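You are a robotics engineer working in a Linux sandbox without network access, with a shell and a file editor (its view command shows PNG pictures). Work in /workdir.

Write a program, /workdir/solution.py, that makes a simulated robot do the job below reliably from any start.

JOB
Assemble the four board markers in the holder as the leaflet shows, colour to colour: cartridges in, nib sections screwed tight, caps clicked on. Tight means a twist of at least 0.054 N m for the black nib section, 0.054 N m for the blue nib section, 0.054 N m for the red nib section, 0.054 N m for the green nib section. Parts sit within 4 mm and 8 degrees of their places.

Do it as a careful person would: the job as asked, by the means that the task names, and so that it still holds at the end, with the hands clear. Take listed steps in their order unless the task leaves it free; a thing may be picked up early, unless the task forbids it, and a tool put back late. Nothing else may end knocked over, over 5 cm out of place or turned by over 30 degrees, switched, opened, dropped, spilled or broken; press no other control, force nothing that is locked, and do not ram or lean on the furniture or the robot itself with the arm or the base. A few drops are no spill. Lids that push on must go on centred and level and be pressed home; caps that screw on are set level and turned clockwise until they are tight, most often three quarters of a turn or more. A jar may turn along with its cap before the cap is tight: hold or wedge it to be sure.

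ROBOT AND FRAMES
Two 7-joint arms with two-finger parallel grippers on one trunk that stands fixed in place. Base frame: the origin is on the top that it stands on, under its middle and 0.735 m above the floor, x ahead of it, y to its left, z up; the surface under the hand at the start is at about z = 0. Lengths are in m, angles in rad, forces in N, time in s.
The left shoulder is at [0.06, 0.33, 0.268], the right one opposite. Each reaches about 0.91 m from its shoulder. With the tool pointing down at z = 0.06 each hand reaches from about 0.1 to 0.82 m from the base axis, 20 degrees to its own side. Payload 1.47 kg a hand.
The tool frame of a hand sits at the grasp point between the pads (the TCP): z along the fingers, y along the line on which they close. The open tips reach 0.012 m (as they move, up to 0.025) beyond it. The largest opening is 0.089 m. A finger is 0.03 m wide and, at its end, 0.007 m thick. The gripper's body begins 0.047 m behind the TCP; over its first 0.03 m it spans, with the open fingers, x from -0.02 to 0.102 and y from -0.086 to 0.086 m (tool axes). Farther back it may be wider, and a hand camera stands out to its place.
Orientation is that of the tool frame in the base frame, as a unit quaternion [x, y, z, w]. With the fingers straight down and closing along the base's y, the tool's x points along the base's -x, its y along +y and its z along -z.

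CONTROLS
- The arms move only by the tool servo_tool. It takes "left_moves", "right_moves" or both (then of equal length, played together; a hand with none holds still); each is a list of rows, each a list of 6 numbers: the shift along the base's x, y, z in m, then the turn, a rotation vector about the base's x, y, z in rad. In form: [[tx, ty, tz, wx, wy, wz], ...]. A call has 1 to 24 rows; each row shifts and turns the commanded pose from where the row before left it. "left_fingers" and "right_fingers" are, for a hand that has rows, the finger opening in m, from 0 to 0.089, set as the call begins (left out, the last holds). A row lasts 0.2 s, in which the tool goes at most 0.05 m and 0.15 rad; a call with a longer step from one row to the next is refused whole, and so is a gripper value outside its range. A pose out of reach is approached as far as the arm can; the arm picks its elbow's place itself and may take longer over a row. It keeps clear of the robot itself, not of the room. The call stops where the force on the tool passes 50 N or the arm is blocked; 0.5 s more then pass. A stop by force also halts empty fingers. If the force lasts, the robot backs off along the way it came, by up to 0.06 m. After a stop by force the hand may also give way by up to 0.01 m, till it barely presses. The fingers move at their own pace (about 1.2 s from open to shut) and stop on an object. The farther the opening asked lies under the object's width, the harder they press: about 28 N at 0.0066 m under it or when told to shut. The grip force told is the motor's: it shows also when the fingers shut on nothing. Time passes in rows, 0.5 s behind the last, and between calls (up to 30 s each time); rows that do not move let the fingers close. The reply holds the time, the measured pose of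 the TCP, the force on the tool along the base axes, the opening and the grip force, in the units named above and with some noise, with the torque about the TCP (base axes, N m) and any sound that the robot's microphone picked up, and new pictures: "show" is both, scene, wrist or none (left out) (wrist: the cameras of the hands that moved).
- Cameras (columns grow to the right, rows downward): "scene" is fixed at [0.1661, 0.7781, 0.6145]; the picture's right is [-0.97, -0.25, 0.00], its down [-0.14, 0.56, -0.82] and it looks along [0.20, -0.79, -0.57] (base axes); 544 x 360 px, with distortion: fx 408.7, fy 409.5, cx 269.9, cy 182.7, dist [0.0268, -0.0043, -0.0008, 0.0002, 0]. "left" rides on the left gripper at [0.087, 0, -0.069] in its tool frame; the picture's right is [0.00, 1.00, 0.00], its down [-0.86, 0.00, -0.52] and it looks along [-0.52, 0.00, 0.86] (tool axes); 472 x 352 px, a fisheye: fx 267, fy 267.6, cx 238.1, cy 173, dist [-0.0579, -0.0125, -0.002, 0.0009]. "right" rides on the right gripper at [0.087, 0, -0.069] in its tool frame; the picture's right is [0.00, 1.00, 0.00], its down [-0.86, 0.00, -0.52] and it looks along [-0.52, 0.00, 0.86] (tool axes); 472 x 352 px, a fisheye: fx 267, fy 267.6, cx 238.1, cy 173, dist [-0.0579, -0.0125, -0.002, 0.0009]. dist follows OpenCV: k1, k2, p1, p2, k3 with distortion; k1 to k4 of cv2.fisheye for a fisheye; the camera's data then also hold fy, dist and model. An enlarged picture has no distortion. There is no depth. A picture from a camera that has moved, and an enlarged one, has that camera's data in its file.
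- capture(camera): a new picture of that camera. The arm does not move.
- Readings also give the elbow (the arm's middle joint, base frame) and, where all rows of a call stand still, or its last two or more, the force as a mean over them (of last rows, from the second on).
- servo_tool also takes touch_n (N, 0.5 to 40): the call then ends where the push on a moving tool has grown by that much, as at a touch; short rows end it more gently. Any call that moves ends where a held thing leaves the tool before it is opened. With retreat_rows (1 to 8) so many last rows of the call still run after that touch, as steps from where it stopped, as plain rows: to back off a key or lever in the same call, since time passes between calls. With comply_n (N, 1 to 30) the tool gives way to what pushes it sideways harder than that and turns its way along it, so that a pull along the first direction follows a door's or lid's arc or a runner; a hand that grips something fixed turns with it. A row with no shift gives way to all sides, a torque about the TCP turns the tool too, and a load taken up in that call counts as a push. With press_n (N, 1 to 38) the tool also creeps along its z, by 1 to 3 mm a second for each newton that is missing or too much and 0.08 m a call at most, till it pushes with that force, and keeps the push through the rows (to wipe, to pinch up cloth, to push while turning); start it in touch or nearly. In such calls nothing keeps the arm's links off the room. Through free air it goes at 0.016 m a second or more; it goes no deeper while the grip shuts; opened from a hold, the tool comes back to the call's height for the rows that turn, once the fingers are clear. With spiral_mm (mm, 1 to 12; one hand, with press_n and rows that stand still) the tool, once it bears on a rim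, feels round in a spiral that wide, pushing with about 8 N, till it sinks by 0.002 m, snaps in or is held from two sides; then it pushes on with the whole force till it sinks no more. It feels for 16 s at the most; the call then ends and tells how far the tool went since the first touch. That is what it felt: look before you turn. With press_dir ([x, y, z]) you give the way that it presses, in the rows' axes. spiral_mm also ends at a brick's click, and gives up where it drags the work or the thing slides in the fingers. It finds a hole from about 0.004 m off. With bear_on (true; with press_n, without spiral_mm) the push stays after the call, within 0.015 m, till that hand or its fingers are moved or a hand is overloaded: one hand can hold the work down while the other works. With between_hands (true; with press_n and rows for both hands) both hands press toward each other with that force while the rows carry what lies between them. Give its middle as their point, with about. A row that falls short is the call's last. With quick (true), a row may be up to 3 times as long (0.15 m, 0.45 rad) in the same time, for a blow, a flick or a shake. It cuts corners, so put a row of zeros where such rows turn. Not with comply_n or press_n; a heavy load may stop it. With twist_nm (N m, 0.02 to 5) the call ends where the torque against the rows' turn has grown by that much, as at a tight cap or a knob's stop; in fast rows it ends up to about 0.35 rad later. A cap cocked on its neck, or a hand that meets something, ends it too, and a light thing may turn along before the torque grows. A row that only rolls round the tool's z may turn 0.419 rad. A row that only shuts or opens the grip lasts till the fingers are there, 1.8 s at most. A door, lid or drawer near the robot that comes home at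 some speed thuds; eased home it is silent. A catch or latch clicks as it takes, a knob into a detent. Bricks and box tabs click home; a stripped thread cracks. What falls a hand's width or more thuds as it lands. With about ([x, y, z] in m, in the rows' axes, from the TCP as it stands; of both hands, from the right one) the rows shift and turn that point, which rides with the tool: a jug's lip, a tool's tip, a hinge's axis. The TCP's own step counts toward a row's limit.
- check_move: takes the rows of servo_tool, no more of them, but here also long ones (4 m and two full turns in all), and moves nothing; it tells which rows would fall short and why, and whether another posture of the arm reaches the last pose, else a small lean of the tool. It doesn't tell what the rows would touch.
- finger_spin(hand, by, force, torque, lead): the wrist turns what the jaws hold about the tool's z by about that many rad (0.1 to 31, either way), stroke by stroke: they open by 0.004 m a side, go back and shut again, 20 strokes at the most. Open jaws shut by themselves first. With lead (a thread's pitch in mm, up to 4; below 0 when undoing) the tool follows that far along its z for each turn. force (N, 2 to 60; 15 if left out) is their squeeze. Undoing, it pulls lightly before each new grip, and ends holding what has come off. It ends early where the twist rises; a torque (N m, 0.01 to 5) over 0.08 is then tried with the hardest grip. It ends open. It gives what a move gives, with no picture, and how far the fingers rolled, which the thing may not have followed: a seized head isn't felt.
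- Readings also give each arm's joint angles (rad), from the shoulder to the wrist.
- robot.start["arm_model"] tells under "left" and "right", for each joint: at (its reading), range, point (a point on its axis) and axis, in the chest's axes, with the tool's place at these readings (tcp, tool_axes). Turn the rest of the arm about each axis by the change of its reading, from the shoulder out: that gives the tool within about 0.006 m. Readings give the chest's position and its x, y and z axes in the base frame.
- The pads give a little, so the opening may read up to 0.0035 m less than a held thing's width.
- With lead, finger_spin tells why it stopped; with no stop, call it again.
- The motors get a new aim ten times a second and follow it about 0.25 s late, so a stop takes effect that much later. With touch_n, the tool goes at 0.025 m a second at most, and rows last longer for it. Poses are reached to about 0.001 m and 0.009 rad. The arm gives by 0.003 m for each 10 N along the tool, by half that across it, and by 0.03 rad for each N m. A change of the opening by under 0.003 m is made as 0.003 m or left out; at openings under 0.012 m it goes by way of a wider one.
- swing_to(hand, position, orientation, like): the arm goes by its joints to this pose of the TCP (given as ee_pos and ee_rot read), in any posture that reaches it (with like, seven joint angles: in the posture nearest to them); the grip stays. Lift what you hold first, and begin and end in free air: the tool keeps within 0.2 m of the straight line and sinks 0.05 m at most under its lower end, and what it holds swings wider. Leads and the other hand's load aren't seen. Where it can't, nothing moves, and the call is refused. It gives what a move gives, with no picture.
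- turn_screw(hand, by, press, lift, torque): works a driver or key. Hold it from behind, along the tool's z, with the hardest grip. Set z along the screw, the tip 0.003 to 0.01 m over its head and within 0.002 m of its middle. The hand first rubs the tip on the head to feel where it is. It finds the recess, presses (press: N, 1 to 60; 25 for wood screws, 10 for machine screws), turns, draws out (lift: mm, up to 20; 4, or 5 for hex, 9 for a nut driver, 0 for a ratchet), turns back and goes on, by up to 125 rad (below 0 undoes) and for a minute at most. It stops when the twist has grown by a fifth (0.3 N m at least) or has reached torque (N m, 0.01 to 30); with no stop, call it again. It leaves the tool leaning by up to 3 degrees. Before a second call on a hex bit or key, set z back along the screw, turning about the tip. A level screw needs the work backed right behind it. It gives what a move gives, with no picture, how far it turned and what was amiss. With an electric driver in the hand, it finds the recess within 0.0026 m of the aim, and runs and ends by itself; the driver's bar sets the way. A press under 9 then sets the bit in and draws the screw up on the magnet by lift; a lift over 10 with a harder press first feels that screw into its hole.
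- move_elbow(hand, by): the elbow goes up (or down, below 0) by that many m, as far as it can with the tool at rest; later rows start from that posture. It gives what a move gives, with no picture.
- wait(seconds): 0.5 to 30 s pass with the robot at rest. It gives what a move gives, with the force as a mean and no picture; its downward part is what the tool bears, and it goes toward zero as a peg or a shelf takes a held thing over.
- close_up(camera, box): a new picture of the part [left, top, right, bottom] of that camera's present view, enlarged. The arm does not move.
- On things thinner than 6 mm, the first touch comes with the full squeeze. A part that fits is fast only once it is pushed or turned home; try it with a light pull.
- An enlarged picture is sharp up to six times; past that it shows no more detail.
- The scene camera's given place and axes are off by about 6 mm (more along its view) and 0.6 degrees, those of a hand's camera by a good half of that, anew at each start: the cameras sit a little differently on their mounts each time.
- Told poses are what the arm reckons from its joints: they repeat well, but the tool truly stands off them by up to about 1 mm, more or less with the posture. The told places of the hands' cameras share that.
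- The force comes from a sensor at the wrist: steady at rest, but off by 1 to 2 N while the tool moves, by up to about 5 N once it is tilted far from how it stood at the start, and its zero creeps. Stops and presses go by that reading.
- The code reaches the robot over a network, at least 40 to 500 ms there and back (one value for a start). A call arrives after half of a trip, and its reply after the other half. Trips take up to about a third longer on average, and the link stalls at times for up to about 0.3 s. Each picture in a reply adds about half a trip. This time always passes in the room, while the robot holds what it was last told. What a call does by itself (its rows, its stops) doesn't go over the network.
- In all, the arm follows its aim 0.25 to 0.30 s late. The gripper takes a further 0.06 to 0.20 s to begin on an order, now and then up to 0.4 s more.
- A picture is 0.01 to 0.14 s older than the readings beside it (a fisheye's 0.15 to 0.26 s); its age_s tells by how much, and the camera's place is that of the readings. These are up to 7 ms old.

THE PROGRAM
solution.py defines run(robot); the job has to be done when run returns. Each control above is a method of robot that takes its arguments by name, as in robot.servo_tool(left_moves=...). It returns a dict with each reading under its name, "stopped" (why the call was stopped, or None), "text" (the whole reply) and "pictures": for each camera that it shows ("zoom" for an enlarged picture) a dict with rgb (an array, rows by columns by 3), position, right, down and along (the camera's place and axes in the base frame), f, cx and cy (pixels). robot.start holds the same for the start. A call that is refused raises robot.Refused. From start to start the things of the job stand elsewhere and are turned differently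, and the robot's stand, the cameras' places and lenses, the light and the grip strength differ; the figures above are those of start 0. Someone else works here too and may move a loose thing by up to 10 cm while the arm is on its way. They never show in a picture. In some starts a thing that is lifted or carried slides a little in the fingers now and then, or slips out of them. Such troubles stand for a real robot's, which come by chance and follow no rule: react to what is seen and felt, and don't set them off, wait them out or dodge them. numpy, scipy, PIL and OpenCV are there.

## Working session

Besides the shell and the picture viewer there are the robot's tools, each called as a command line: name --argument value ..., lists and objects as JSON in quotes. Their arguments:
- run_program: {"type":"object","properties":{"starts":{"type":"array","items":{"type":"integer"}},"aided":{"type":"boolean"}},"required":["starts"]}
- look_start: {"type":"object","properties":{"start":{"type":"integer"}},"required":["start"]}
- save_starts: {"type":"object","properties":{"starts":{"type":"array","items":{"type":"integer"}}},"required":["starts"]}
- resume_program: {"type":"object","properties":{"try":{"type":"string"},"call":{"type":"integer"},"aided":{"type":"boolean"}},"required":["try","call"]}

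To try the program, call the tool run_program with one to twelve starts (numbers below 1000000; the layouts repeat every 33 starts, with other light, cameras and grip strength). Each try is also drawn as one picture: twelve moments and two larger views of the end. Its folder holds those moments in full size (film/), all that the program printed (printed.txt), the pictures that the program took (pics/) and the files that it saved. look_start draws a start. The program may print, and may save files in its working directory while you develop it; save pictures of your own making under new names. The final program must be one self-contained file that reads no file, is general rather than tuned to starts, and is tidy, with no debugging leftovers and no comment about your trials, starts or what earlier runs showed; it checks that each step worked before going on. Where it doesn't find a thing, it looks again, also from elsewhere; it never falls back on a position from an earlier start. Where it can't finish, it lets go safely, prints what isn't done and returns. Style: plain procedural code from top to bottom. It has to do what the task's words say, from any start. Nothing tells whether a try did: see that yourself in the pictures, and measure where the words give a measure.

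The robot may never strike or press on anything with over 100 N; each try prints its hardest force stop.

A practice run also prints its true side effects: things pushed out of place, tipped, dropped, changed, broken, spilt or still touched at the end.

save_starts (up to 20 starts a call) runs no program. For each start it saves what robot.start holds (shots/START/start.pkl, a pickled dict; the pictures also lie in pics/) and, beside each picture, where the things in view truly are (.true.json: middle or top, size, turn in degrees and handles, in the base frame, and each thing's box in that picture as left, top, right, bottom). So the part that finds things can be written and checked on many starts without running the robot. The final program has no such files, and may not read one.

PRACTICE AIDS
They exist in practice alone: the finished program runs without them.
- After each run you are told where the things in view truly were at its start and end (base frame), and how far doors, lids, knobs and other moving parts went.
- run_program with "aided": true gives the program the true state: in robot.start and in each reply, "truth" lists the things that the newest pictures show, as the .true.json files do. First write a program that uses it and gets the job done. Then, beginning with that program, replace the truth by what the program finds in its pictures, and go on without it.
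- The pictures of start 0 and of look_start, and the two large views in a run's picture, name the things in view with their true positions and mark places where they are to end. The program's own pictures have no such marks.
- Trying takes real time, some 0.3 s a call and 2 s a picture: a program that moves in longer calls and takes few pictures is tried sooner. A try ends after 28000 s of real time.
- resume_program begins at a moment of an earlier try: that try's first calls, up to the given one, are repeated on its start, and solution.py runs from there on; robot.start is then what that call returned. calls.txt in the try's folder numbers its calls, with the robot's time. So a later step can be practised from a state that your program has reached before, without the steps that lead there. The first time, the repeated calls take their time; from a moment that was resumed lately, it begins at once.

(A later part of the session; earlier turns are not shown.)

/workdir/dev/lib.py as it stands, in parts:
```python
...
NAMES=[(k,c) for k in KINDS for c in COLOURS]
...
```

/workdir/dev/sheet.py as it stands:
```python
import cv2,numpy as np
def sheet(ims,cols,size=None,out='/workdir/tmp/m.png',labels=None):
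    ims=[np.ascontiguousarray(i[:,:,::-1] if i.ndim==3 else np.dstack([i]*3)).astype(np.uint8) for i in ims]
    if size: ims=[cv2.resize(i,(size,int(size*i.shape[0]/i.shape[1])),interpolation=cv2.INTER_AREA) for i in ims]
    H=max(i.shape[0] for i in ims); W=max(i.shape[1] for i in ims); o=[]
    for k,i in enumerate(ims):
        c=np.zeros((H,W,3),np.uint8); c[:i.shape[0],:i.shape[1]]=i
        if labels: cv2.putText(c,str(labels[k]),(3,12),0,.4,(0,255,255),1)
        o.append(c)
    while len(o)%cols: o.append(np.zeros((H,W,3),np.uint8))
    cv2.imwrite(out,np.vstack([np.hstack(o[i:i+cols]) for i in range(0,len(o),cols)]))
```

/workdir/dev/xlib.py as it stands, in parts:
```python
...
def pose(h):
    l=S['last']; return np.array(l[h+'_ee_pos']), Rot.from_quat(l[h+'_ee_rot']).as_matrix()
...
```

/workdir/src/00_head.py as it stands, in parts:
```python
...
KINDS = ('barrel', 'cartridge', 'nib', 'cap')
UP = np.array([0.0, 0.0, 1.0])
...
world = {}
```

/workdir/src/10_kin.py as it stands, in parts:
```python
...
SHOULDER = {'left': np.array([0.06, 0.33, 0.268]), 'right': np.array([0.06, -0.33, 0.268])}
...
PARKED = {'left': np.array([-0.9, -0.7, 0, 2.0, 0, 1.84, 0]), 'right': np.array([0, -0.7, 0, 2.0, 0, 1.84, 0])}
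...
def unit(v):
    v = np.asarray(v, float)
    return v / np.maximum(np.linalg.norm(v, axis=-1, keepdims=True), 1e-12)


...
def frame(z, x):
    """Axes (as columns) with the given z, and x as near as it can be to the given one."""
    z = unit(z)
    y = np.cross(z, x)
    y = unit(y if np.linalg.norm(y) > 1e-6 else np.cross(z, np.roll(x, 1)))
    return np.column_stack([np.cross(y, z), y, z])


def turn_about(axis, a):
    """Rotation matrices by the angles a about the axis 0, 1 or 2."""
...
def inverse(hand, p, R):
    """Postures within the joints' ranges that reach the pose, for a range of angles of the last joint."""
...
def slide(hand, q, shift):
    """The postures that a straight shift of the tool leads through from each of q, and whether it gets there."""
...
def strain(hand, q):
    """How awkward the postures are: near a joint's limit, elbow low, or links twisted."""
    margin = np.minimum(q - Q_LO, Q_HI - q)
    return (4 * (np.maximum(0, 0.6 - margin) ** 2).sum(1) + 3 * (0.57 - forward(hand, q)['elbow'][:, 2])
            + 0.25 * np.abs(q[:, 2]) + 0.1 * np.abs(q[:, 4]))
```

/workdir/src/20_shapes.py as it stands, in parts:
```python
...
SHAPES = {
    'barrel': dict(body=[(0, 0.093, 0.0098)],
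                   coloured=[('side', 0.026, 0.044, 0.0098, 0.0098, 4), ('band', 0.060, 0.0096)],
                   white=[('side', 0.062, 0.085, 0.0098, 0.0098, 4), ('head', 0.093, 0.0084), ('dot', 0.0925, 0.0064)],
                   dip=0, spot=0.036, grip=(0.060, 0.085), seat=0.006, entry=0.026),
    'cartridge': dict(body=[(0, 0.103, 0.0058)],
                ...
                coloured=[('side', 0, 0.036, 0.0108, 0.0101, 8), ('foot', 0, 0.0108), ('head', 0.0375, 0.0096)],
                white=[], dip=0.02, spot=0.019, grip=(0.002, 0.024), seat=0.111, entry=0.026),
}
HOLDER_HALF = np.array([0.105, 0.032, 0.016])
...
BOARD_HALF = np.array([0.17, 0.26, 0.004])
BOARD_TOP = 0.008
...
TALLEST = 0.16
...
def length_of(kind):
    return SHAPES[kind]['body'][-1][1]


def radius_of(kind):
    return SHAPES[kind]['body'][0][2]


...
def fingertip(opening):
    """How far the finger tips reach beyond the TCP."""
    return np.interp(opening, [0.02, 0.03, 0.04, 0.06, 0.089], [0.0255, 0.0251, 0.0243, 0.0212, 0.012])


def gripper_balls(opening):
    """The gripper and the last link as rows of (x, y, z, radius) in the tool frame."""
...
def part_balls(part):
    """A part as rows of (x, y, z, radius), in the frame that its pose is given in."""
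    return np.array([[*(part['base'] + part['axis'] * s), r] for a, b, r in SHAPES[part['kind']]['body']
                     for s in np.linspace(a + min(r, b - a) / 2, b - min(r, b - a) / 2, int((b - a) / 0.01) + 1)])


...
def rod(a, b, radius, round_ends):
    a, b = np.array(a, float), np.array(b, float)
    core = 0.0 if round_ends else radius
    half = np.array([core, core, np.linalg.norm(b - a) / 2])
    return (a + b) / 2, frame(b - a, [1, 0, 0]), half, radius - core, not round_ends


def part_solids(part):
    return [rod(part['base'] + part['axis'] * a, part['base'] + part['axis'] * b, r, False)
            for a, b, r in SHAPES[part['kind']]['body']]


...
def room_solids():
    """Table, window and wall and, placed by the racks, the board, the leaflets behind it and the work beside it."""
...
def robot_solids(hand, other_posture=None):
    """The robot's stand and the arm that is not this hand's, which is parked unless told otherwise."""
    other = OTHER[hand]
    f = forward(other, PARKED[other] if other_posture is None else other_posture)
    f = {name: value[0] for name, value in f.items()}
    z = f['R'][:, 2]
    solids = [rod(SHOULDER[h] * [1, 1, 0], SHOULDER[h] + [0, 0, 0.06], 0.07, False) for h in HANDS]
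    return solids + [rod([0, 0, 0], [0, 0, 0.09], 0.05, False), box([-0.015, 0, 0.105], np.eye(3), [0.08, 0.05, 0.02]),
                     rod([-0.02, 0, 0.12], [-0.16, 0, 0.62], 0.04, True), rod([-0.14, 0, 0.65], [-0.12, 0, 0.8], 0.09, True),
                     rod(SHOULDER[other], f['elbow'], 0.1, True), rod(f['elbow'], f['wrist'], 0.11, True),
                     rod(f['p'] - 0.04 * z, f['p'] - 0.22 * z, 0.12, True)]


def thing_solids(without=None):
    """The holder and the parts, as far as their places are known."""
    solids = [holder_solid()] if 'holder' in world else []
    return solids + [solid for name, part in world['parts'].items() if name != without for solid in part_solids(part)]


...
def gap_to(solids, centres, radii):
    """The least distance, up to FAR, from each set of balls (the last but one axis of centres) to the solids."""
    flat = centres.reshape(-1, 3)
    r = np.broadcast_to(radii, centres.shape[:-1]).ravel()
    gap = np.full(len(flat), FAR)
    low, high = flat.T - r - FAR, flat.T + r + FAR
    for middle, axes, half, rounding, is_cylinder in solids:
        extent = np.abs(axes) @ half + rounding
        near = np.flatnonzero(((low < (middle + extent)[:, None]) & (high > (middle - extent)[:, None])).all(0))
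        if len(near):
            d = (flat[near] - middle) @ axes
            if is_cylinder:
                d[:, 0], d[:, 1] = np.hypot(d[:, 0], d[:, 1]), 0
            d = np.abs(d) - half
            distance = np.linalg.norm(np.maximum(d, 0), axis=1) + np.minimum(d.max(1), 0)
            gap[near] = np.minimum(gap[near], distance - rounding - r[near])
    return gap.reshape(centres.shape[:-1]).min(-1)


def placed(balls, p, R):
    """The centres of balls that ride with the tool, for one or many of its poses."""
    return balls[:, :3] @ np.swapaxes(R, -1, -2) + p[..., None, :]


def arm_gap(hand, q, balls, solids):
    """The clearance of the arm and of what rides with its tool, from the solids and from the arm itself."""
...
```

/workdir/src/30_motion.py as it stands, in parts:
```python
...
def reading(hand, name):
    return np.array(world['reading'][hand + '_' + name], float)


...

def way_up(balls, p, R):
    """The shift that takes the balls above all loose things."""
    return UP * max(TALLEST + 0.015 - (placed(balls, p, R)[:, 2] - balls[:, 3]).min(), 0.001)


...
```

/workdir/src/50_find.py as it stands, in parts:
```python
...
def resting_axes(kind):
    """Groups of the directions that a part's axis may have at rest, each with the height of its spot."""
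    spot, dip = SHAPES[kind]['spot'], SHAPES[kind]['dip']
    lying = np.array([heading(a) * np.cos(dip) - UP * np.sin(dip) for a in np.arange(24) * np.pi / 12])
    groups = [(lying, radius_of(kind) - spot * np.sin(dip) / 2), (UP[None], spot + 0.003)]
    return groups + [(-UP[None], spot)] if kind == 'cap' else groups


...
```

View /workdir/tmp/m.png

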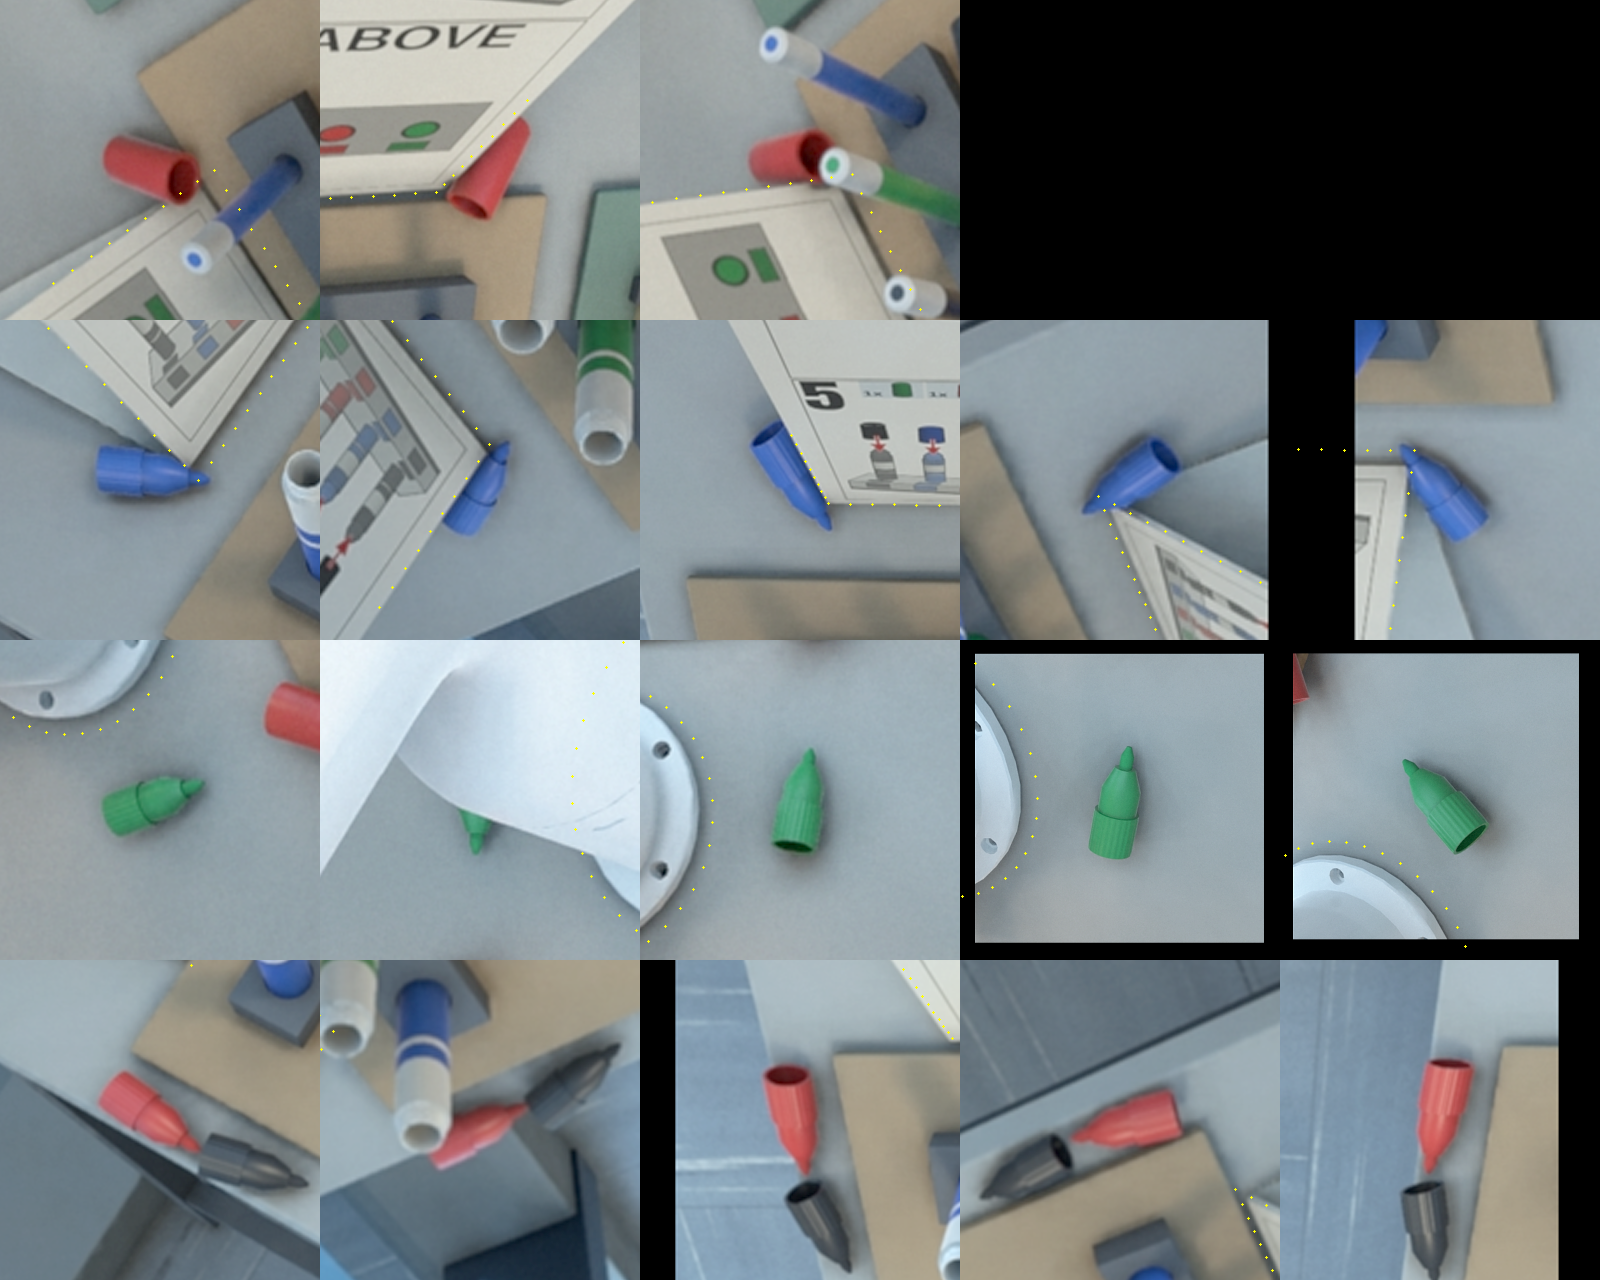

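```bash
cd /workdir; python3 - <<'E'
def sub(f,a,b,n=1):
    s=open(f).read(); assert a in s,(f,a); open(f,'w').write(s.replace(a,b,n))
f='src/20_shapes.py'
sub(f,"grip=(0.002, 0.024)","grip=(0.002, 0.036)")
sub(f,"""    solids = [rod(SHOULDER[h] * [1, 1, 0], SHOULDER[h] + [0, 0, 0.06], 0.07, False) for h in HANDS]
""","""    solids = [rod(SHOULDER[h] * [1, 1, 0] + UP * low, SHOULDER[h] * [1, 1, 0] + UP * high, radius, False)
              for h in HANDS for low, high, radius in ((0, 0.17, 0.064), (0.17, 0.33, 0.07))]
""")
sub(f,"""    for middle, axes, half, rounding, is_cylinder in solids:
        extent = np.abs(axes) @ half + rounding
        near =""","""    lowest, highest = low.min(1), high.max(1)
    for middle, axes, half, rounding, is_cylinder in solids:
        extent = np.abs(axes) @ half + rounding
        if (lowest > middle + extent).any() or (highest < middle - extent).any():
            continue
        near =""")
f='src/30_motion.py'
sub(f,'''    """The shift that takes the balls above all loose things."""
    return UP * max(TALLEST + 0.015 - (placed(balls, p, R)[:, 2] - balls[:, 3]).min(), 0.001)
''','''    """The shift that takes the balls above all loose things."""
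    return upward(R) * max(TALLEST + 0.015 - (placed(balls, p, R)[:, 2] - balls[:, 3]).min(), 0.001)
''')
sub(f,'''def way_up(''','''def upward(R):
    """The steepest way up between the pads, per unit of height."""
    along_pads = UP - R[..., 1] * R[..., 2:, 1]
    return along_pads / along_pads[..., 2:]


def way_up(''')
E
cat > src/60_plan.py <<'E'
# ---------------------------------------------------------------- planning how to take and put a part
def side_grips(kind, slant, side, depth, shifts):
    """A part's poses in the tool frame when the pads hold it by its sides, each with the cost of that grip.

    The tool's z is slanted from the part's axis, the camera is on one side or the other, the leading corner of the
    pads reaches beyond the axis by the depth, and the pads are shifted along the axis. With the pads below their
    proper stretch, the part can be moved but not set in.
    """
    tip, (first, last) = fingertip(2 * radius_of(kind)), SHAPES[kind]['grip']
    axis = np.array([side * np.sin(slant), 0, -np.cos(slant)])
    beyond = np.array([side * np.cos(slant), 0, np.sin(slant)])
    corner = np.array([0.015 * side * (1 if slant < 1.6 else -1), 0, tip])
    line = corner - depth * beyond + np.outer(np.arange(-0.05, 0.05, 0.0002), axis)
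    on_pad = line[(np.abs(line[:, 0]) <= 0.015) & (np.abs(line[:, 2] - tip + 0.019) <= 0.019)]
    loads = []
    for shift in shifts:
        held = min(first + shift + len(on_pad) * 0.0002, last) - max(first + shift, first)
        if held > 0.005:
            cost = 0.03 / min(held, 0.02) + 0.008 / min(depth, 0.008) + 30 * abs(shift) + 0.3 * (side > 0)
            loads.append(dict(kind=kind, base=on_pad[0] - axis * (first + shift), axis=axis, width=2 * radius_of(kind),
                              cost=cost + slant * (length_of(kind) > 0.05), fits=shift >= 0))
    return loads


def grips(part):
    """The ways to hold a part. A cap can also be moved by its ends."""
    kind, lying = part['kind'], abs(part['axis'][2]) < 0.7
    depths, shifts = (np.arange(0.003, 0.0095, 0.001), np.arange(-6, 7) * 0.004) if lying else ([0.015], [0])
    loads = [load for slant, side, depth in itertools.product(np.radians(np.arange(0, 140, 15)), (-1, 1), depths)
             for load in side_grips(kind, slant, side, depth, shifts)]
    if kind == 'cap':
        loads += [dict(kind=kind, base=np.array([x, -length_of(kind) / 2, fingertip(length_of(kind)) - depth]),
                       axis=np.array([0, 1.0, 0]), width=length_of(kind), cost=5 + 100 * abs(x) - 200 * depth, fits=False)
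                  for x in np.arange(-2, 3) * 0.005 for depth in (0, 0.004, 0.008)]
    return [dict(load, colour=part['colour']) for load in loads]


def tool_axes_for(load, pose):
    """The tool's axes, with the jaws closing about level and the fingers not upward, that have the load at a pose."""
    R = (frame(pose['axis'], np.cross(UP, pose['axis']) + [1e-4, 0, 0]) @ turn_about(2, np.arange(24) * np.pi / 12)
         @ frame(load['axis'], [0, 1, 0]).T)
    return R[(np.abs(R[:, 2, 1]) < 0.4) & (R[:, 2, 2] < 0.1)]


def room_for_fingers(opening, p, R, solids):
    """The gap round the open gripper at each pose; none where it would touch even what lies beneath it."""
    balls = gripper_balls(opening)
    centres, radii = placed(balls, p, R), balls[:, 3] + 0.003 * (balls[:, 3] > 0.015)
    room = np.where(gap_to(solids, centres, radii) > 0.0008, 0.0037, 0)
    if room.any():
        raised = (centres + 0.003 * upward(R)[:, None])[room > 0]
        room[room > 0] = np.minimum(gap_to(solids, raised, radii), 0.0037)
    return room


def stances(loads, pose):
    """The tool's poses and openings that have one of the loads at a pose, with room for the fingers, the best first."""
    solids = room_solids() + robot_solids('left') + thing_solids((pose['kind'], pose['colour'])) + part_solids(pose)
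    found = []
    for width in {load['width'] for load in loads}:
        tried = [(load, R) for load in loads if load['width'] == width for R in tool_axes_for(load, pose)]
        if tried:
            R = np.array([R for _, R in tried])
            p = pose['base'] - np.array([R @ load['base'] for load, R in tried])
            openings = width + np.array([0.016, 0.010, 0.006, 0.003])
            rooms = np.array([room_for_fingers(opening, p, R, solids) for opening in openings])
            found += [dict(load=tried[i][0], p=p[i], R=R[i], opening=openings[rooms[:, i].argmax()],
                           cost=tried[i][0]['cost'] + 0.005 / rooms[:, i].max() + 3 * abs(R[i, 2, 1]))
                      for i in np.flatnonzero(rooms.max(0) > 0.001)]
    return sorted(found, key=lambda stance: stance['cost'])


def with_posture(hand, stance):
    """The stance with the posture in free air above it from which the arm best comes down to it, or None."""
    balls, p, R = gripper_balls(stance['opening']), stance['p'], stance['R']
    solids = room_solids() + robot_solids(hand) + thing_solids((stance['load']['kind'], stance['load']['colour']))
    lift = way_up(np.vstack([balls, part_balls(stance['load'])]), p, R)
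    q = inverse(hand, p, R)
    cost = strain(hand, q) + 0.1 * np.linalg.norm(q - reading(hand, 'joint angles'), axis=1)
    order = np.argsort(cost)
    for group in (order[:1], order[2:120:8]):
        if len(group):
            way, ok = slide(hand, q[group], lift)
            way = np.concatenate([q[None, group], way])
            ok &= (arm_gap(hand, way.reshape(-1, 7), balls, solids).reshape(way.shape[:2]) > 0).all(0)
            if ok.any():
                return dict(stance, hand=hand, above=way[-1, ok][0],
                            cost=stance['cost'] + cost[group[ok][0]] + strain(hand, way[-1, ok])[0] + (hand == 'right'))
    return None


def cheapest(options):
    return min(filter(None, options), key=lambda option: option['cost'], default=None)


def best_stance(hand, load, pose):
    return cheapest(with_posture(hand, stance) for stance in stances([load], pose))


def ways_to_take(part, to_set_in):
    """The best stances that take a part, one for each hand and direction of the tool, the best first."""
    options = stances([load for load in grips(part) if load['fits'] or not to_set_in], part)
    directions = {}
    for stance in options if abs(part['axis'][2]) < 0.7 else options[:100]:
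        directions.setdefault(tuple(stance['R'].round(1).ravel()), stance)
    found = [with_posture(hand, stance) for hand in HANDS for stance in directions.values()]
    return sorted(filter(None, found), key=lambda stance: stance['cost'])


def plan_move(takes, goal):
    """That one of the stances for taking a part which best lets the hand put it at the goal, or None."""
    plans, tried = [], set()
    for take in takes:
        grip = take['hand'], *take['load']['axis']
        if grip not in tried and len(plans) < 4:
            tried.add(grip)
            put = best_stance(take['hand'], take['load'], goal)
            if put:
                plans.append(dict(take, cost=take['cost'] + put['cost']))
    return cheapest(plans)


def seat_pose(name):
    """Where a part stands once it is set in."""
    kind, colour = name
    holder = world['holder']
    foot = holder['top'] + holder['axes'][:, 0] * holder['holes'][colour] - UP * 2 * HOLDER_HALF[2]
    return dict(kind=kind, colour=colour, base=foot + UP * SHAPES[kind]['seat'], axis=UP)


def open_places(name):
    """Poses in which a part can lie in the open on the board, within easy reach, the best places first."""
    kind, colour = name
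    middle, axes = world['board']
    grid = np.array([middle + axes @ [x, y, BOARD_TOP]
                     for x in np.arange(-0.12, 0.06, 0.02) for y in np.arange(-0.2, 0.21, 0.02)])
    room = np.array([gap_to(thing_solids(name), grid[:, None], radius) > 0 for radius in np.arange(0.02, 0.1, 0.01)]).sum(0)
    awkward = np.abs(np.linalg.norm(grid[:, :2] - SHOULDER['left'][:2], axis=1) - 0.33)
    places = []
    for i in np.argsort(20 * awkward - room):
        if room[i] > 2 and all(np.linalg.norm(grid[i] - place) > 0.07 for place in places):
            places.append(grid[i])
    return [dict(kind=kind, colour=colour, axis=axis,
                 base=place + UP * radius_of(kind) - axis * [1, 1, 0] * length_of(kind) / 2)
            for place in places[:4] for axis in resting_axes(kind)[0][0][::3]]
E
cat > tmp/p1.py <<'E'
exec(open('/workdir/dev/lib.py').read())
def setup(s):
    h,b,L,parts=pickle.load(open(f'/workdir/tmp/found{s}.pkl','rb'))
    world.update(holder=h,board=b,leaflet=L,parts=parts,held=dict(left=None,right=None),reading={'left_joint angles':[0,-.5,0,1.8,0,1.5,0],'right_joint angles':PARKED['right']})
    for n,p in parts.items():
        if abs(p['axis'][2])<.7:
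            ends=np.array([p['base'],p['base']+p['axis']*.038]); on=(np.abs((ends-b[0])@b[1])[:,:2]<BOARD_HALF[:2]).all(1)
            if on[0]!=on[1]: continue
            dip=SHAPES[n[0]]['dip']; a=unit(p['axis']*[1,1,0])*np.cos(dip)-UP*np.sin(dip)
            p['axis']=a; p['base']=p['base']*[1,1,0]+UP*(on[0]*BOARD_TOP+radius_of(n[0])*np.cos(dip))
        else: p['axis']=UP*np.sign(p['axis'][2])
def say(P):
    l=P['load']; return f"{P['hand'][0]}{np.degrees(np.arctan2(l['axis'][0],-l['axis'][2])):.0f}{'E' if l['axis'][1] else ''}/{(P['opening']-l['width'])*1e3:.0f}{'R' if abs(P['R'][2,1])>.15 else ''}:{l['cost']:.1f}:{P['cost']:.0f}"
if __name__=='__main__':
  for s in map(int,sys.argv[1:]):
    setup(s); t0=time.time(); line=''
    for n in NAMES:
        part=world['parts'].get(n)
        if n[0] in KINDS[2:]:
            P=plan_move(ways_to_take(part,True),seat_pose(n))
            if P: line+=' '+say(P)
            else:
                T=ways_to_take(part,False); line+=f' [{n[1]}-{n[0]} {say(T[0]) if T else "NONE"}]'
        world['parts'][n]=seat_pose(n)
    print(s,f'{time.time()-t0:.0f}s',line,flush=True)
E
export OMP_NUM_THREADS=1 OPENBLAS_NUM_THREADS=1; (python3 tmp/p1.py 1 2 4 5 6 7 8 9 10 11 > tmp/o1 2>&1 &  python3 tmp/p1.py 12 13 14 18 19 23 24 25 26 30 31 > tmp/o2 2>&1; wait); cat tmp/o1 tmp/o2
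```

```text
1 12s  l-45/16:2.9:10 l-45/3:4.6:17 r-75/16:3.1:12 l-75/16:5.2:16 l-60/16:2.9:9 l-75/16:2.5:11 l-60/16:2.5:9 l-75/10:2.5:10
2 11s  l-75/16:3.9:14 l-75/16:3.1:10 l-45/16:2.9:11 l-60/16:3.0:11 l-45/3R:4.6:16 l-75/16:2.6:9 [red-cap NONE] l60/16:2.8:10
4 14s  l-60/16:3.0:12 l-45/16:2.9:11 [red-nib l-105/16:2.8:5] l-75/16:3.1:11 l-75/16R:3.9:14 l60/16:2.8:10 l-45/16:2.7:11 l-75/6:2.6:10
5 12s  l-45/16:2.9:11 l-45/16:2.9:10 l60/16:3.3:11 l-60/16:3.0:11 l-75/16:2.5:9 l-90/16:2.5:9 l-90/16:2.5:9 l-90/16:2.5:12
6 12s  l-60/10R:7.1:21 l-75/16:3.1:12 l-60/10R:7.1:20 l-75/16:3.9:12 l-75/16:2.5:9 l-75/10R:3.1:16 l-75/16:2.5:10 l-75/16:2.5:9
7 14s  l75/16:3.4:12 l-75/16:3.1:11 l-45/16:2.9:12 l-45/16:2.8:11 l-75/16:2.5:10 [blue-cap l180E/16:3.9:7] l-75/16:3.1:12 l-60/16:2.5:10
8 14s  l-75/16:3.1:11 l-45/16:2.9:11 l-75/16:3.1:11 l-45/16:2.9:10 l-90/16:2.5:9 l-60/16:2.5:10 r-90/16:2.5:11 l-75/16:2.5:9
9 15s  l-45/16:2.9:10 l75/16:3.4:11 l-75/16:3.1:10 l-75/16:3.1:11 l-45/10:3.1:11 l-75/16R:3.9:12 [red-cap r-105/16:2.5:6] l-90/16:2.5:10
10 13s  [black-nib l-120/3R:7.3:12] l-60/16:2.8:10 l-75/6:4.0:15 l-45/10R:7.7:22 l-90/16:2.5:10 l-75/16:2.7:14 l-60/16:2.5:11 l-75/16:2.5:9
11 14s  l90/16:3.7:15 l-60/16:3.0:10 l-60/16:3.0:11 l-60/16:3.0:12 l-75/16:2.5:12 l-75/16:2.5:11 l-75/16:2.5:10 l-75/10:2.5:9
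12 13s  [black-nib NONE] l60/16:3.1:11 l-45/16:2.9:11 l-75/16:3.1:11 l-45/16:2.7:10 l-30/16:2.5:10 l-75/16:2.5:10 l-60/10:2.5:9
13 13s  l-75/16:3.9:12 l-60/16:3.0:11 r-60/16:3.0:12 l60/16:3.3:11 [black-cap NONE] l45/16:3.0:10 [red-cap l-135/16:2.7:5] l-90/3:2.9:12
14 11s  r-75/16:3.1:13 l-45/16:2.9:11 l-45/16:2.9:11 l-75/16:3.1:11 r-90/16:2.5:11 l-60/3R:4.2:16 r-90/10R:3.5:14 l-90/16:2.5:9
18 13s  l-45/16:2.9:11 l-75/16:3.1:11 [red-nib l-135/16:2.9:5] l-60/16:3.0:10 l-90/16:2.5:9 l-90/16:2.5:10 l-60/10:2.6:10 l-90/10:2.5:9
19 13s  l-60/16:3.0:11 l-60/16:2.8:11 l-75/16:3.1:11 l-75/16:3.1:13 l-60/16:2.6:10 [blue-cap l180E/16:3.4:5] l-60/16:2.5:9 l-60/16R:2.5:11
23 14s  l-45/16:2.9:10 [blue-nib NONE] l-75/10:3.1:11 [green-nib r-105/16:2.8:6] l-90/16:2.5:9 l-60/10:2.5:9 l-75/16:2.5:9 l-90/16:2.5:9
24 13s  l-60/3R:7.1:22 l-90/3:6.2:22 l-60/16:3.0:11 l-60/16:3.0:11 l-75/16:2.5:9 l-90/16:2.6:10 l-75/16:2.5:11 l-75/16:3.1:10
25 11s  l-45/16:2.9:12 l-60/10:5.3:17 l-75/16:3.1:12 l-75/16:3.1:10 l75/16:2.8:12 l-60/16:2.5:10 l-60/16:2.5:10 l-90/16:2.5:12
26 14s  l-60/3:3.0:13 l-60/10:3.0:11 l-75/3:4.4:15 l-75/16R:2.9:15 l-45/16:2.7:10 l-75/16:2.5:11 l-75/16:2.5:9 l-60/16:2.7:10
30 14s  l-90/16:3.4:15 l-45/16:2.9:10 l-75/16:3.1:11 l-60/16:3.0:10 l-90/16:2.5:10 l-90/16:2.5:9 l-90/16:2.5:9 l-75/16:2.5:10
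31 14s  l-75/16:3.9:14 l-45/16:2.9:11 l-60/16:3.0:11 l-60/16:3.0:11 [black-cap l180E/16:3.9:6] l-75/16:2.5:11 l-75/16:2.5:9 l-75/16:2.5:9
```

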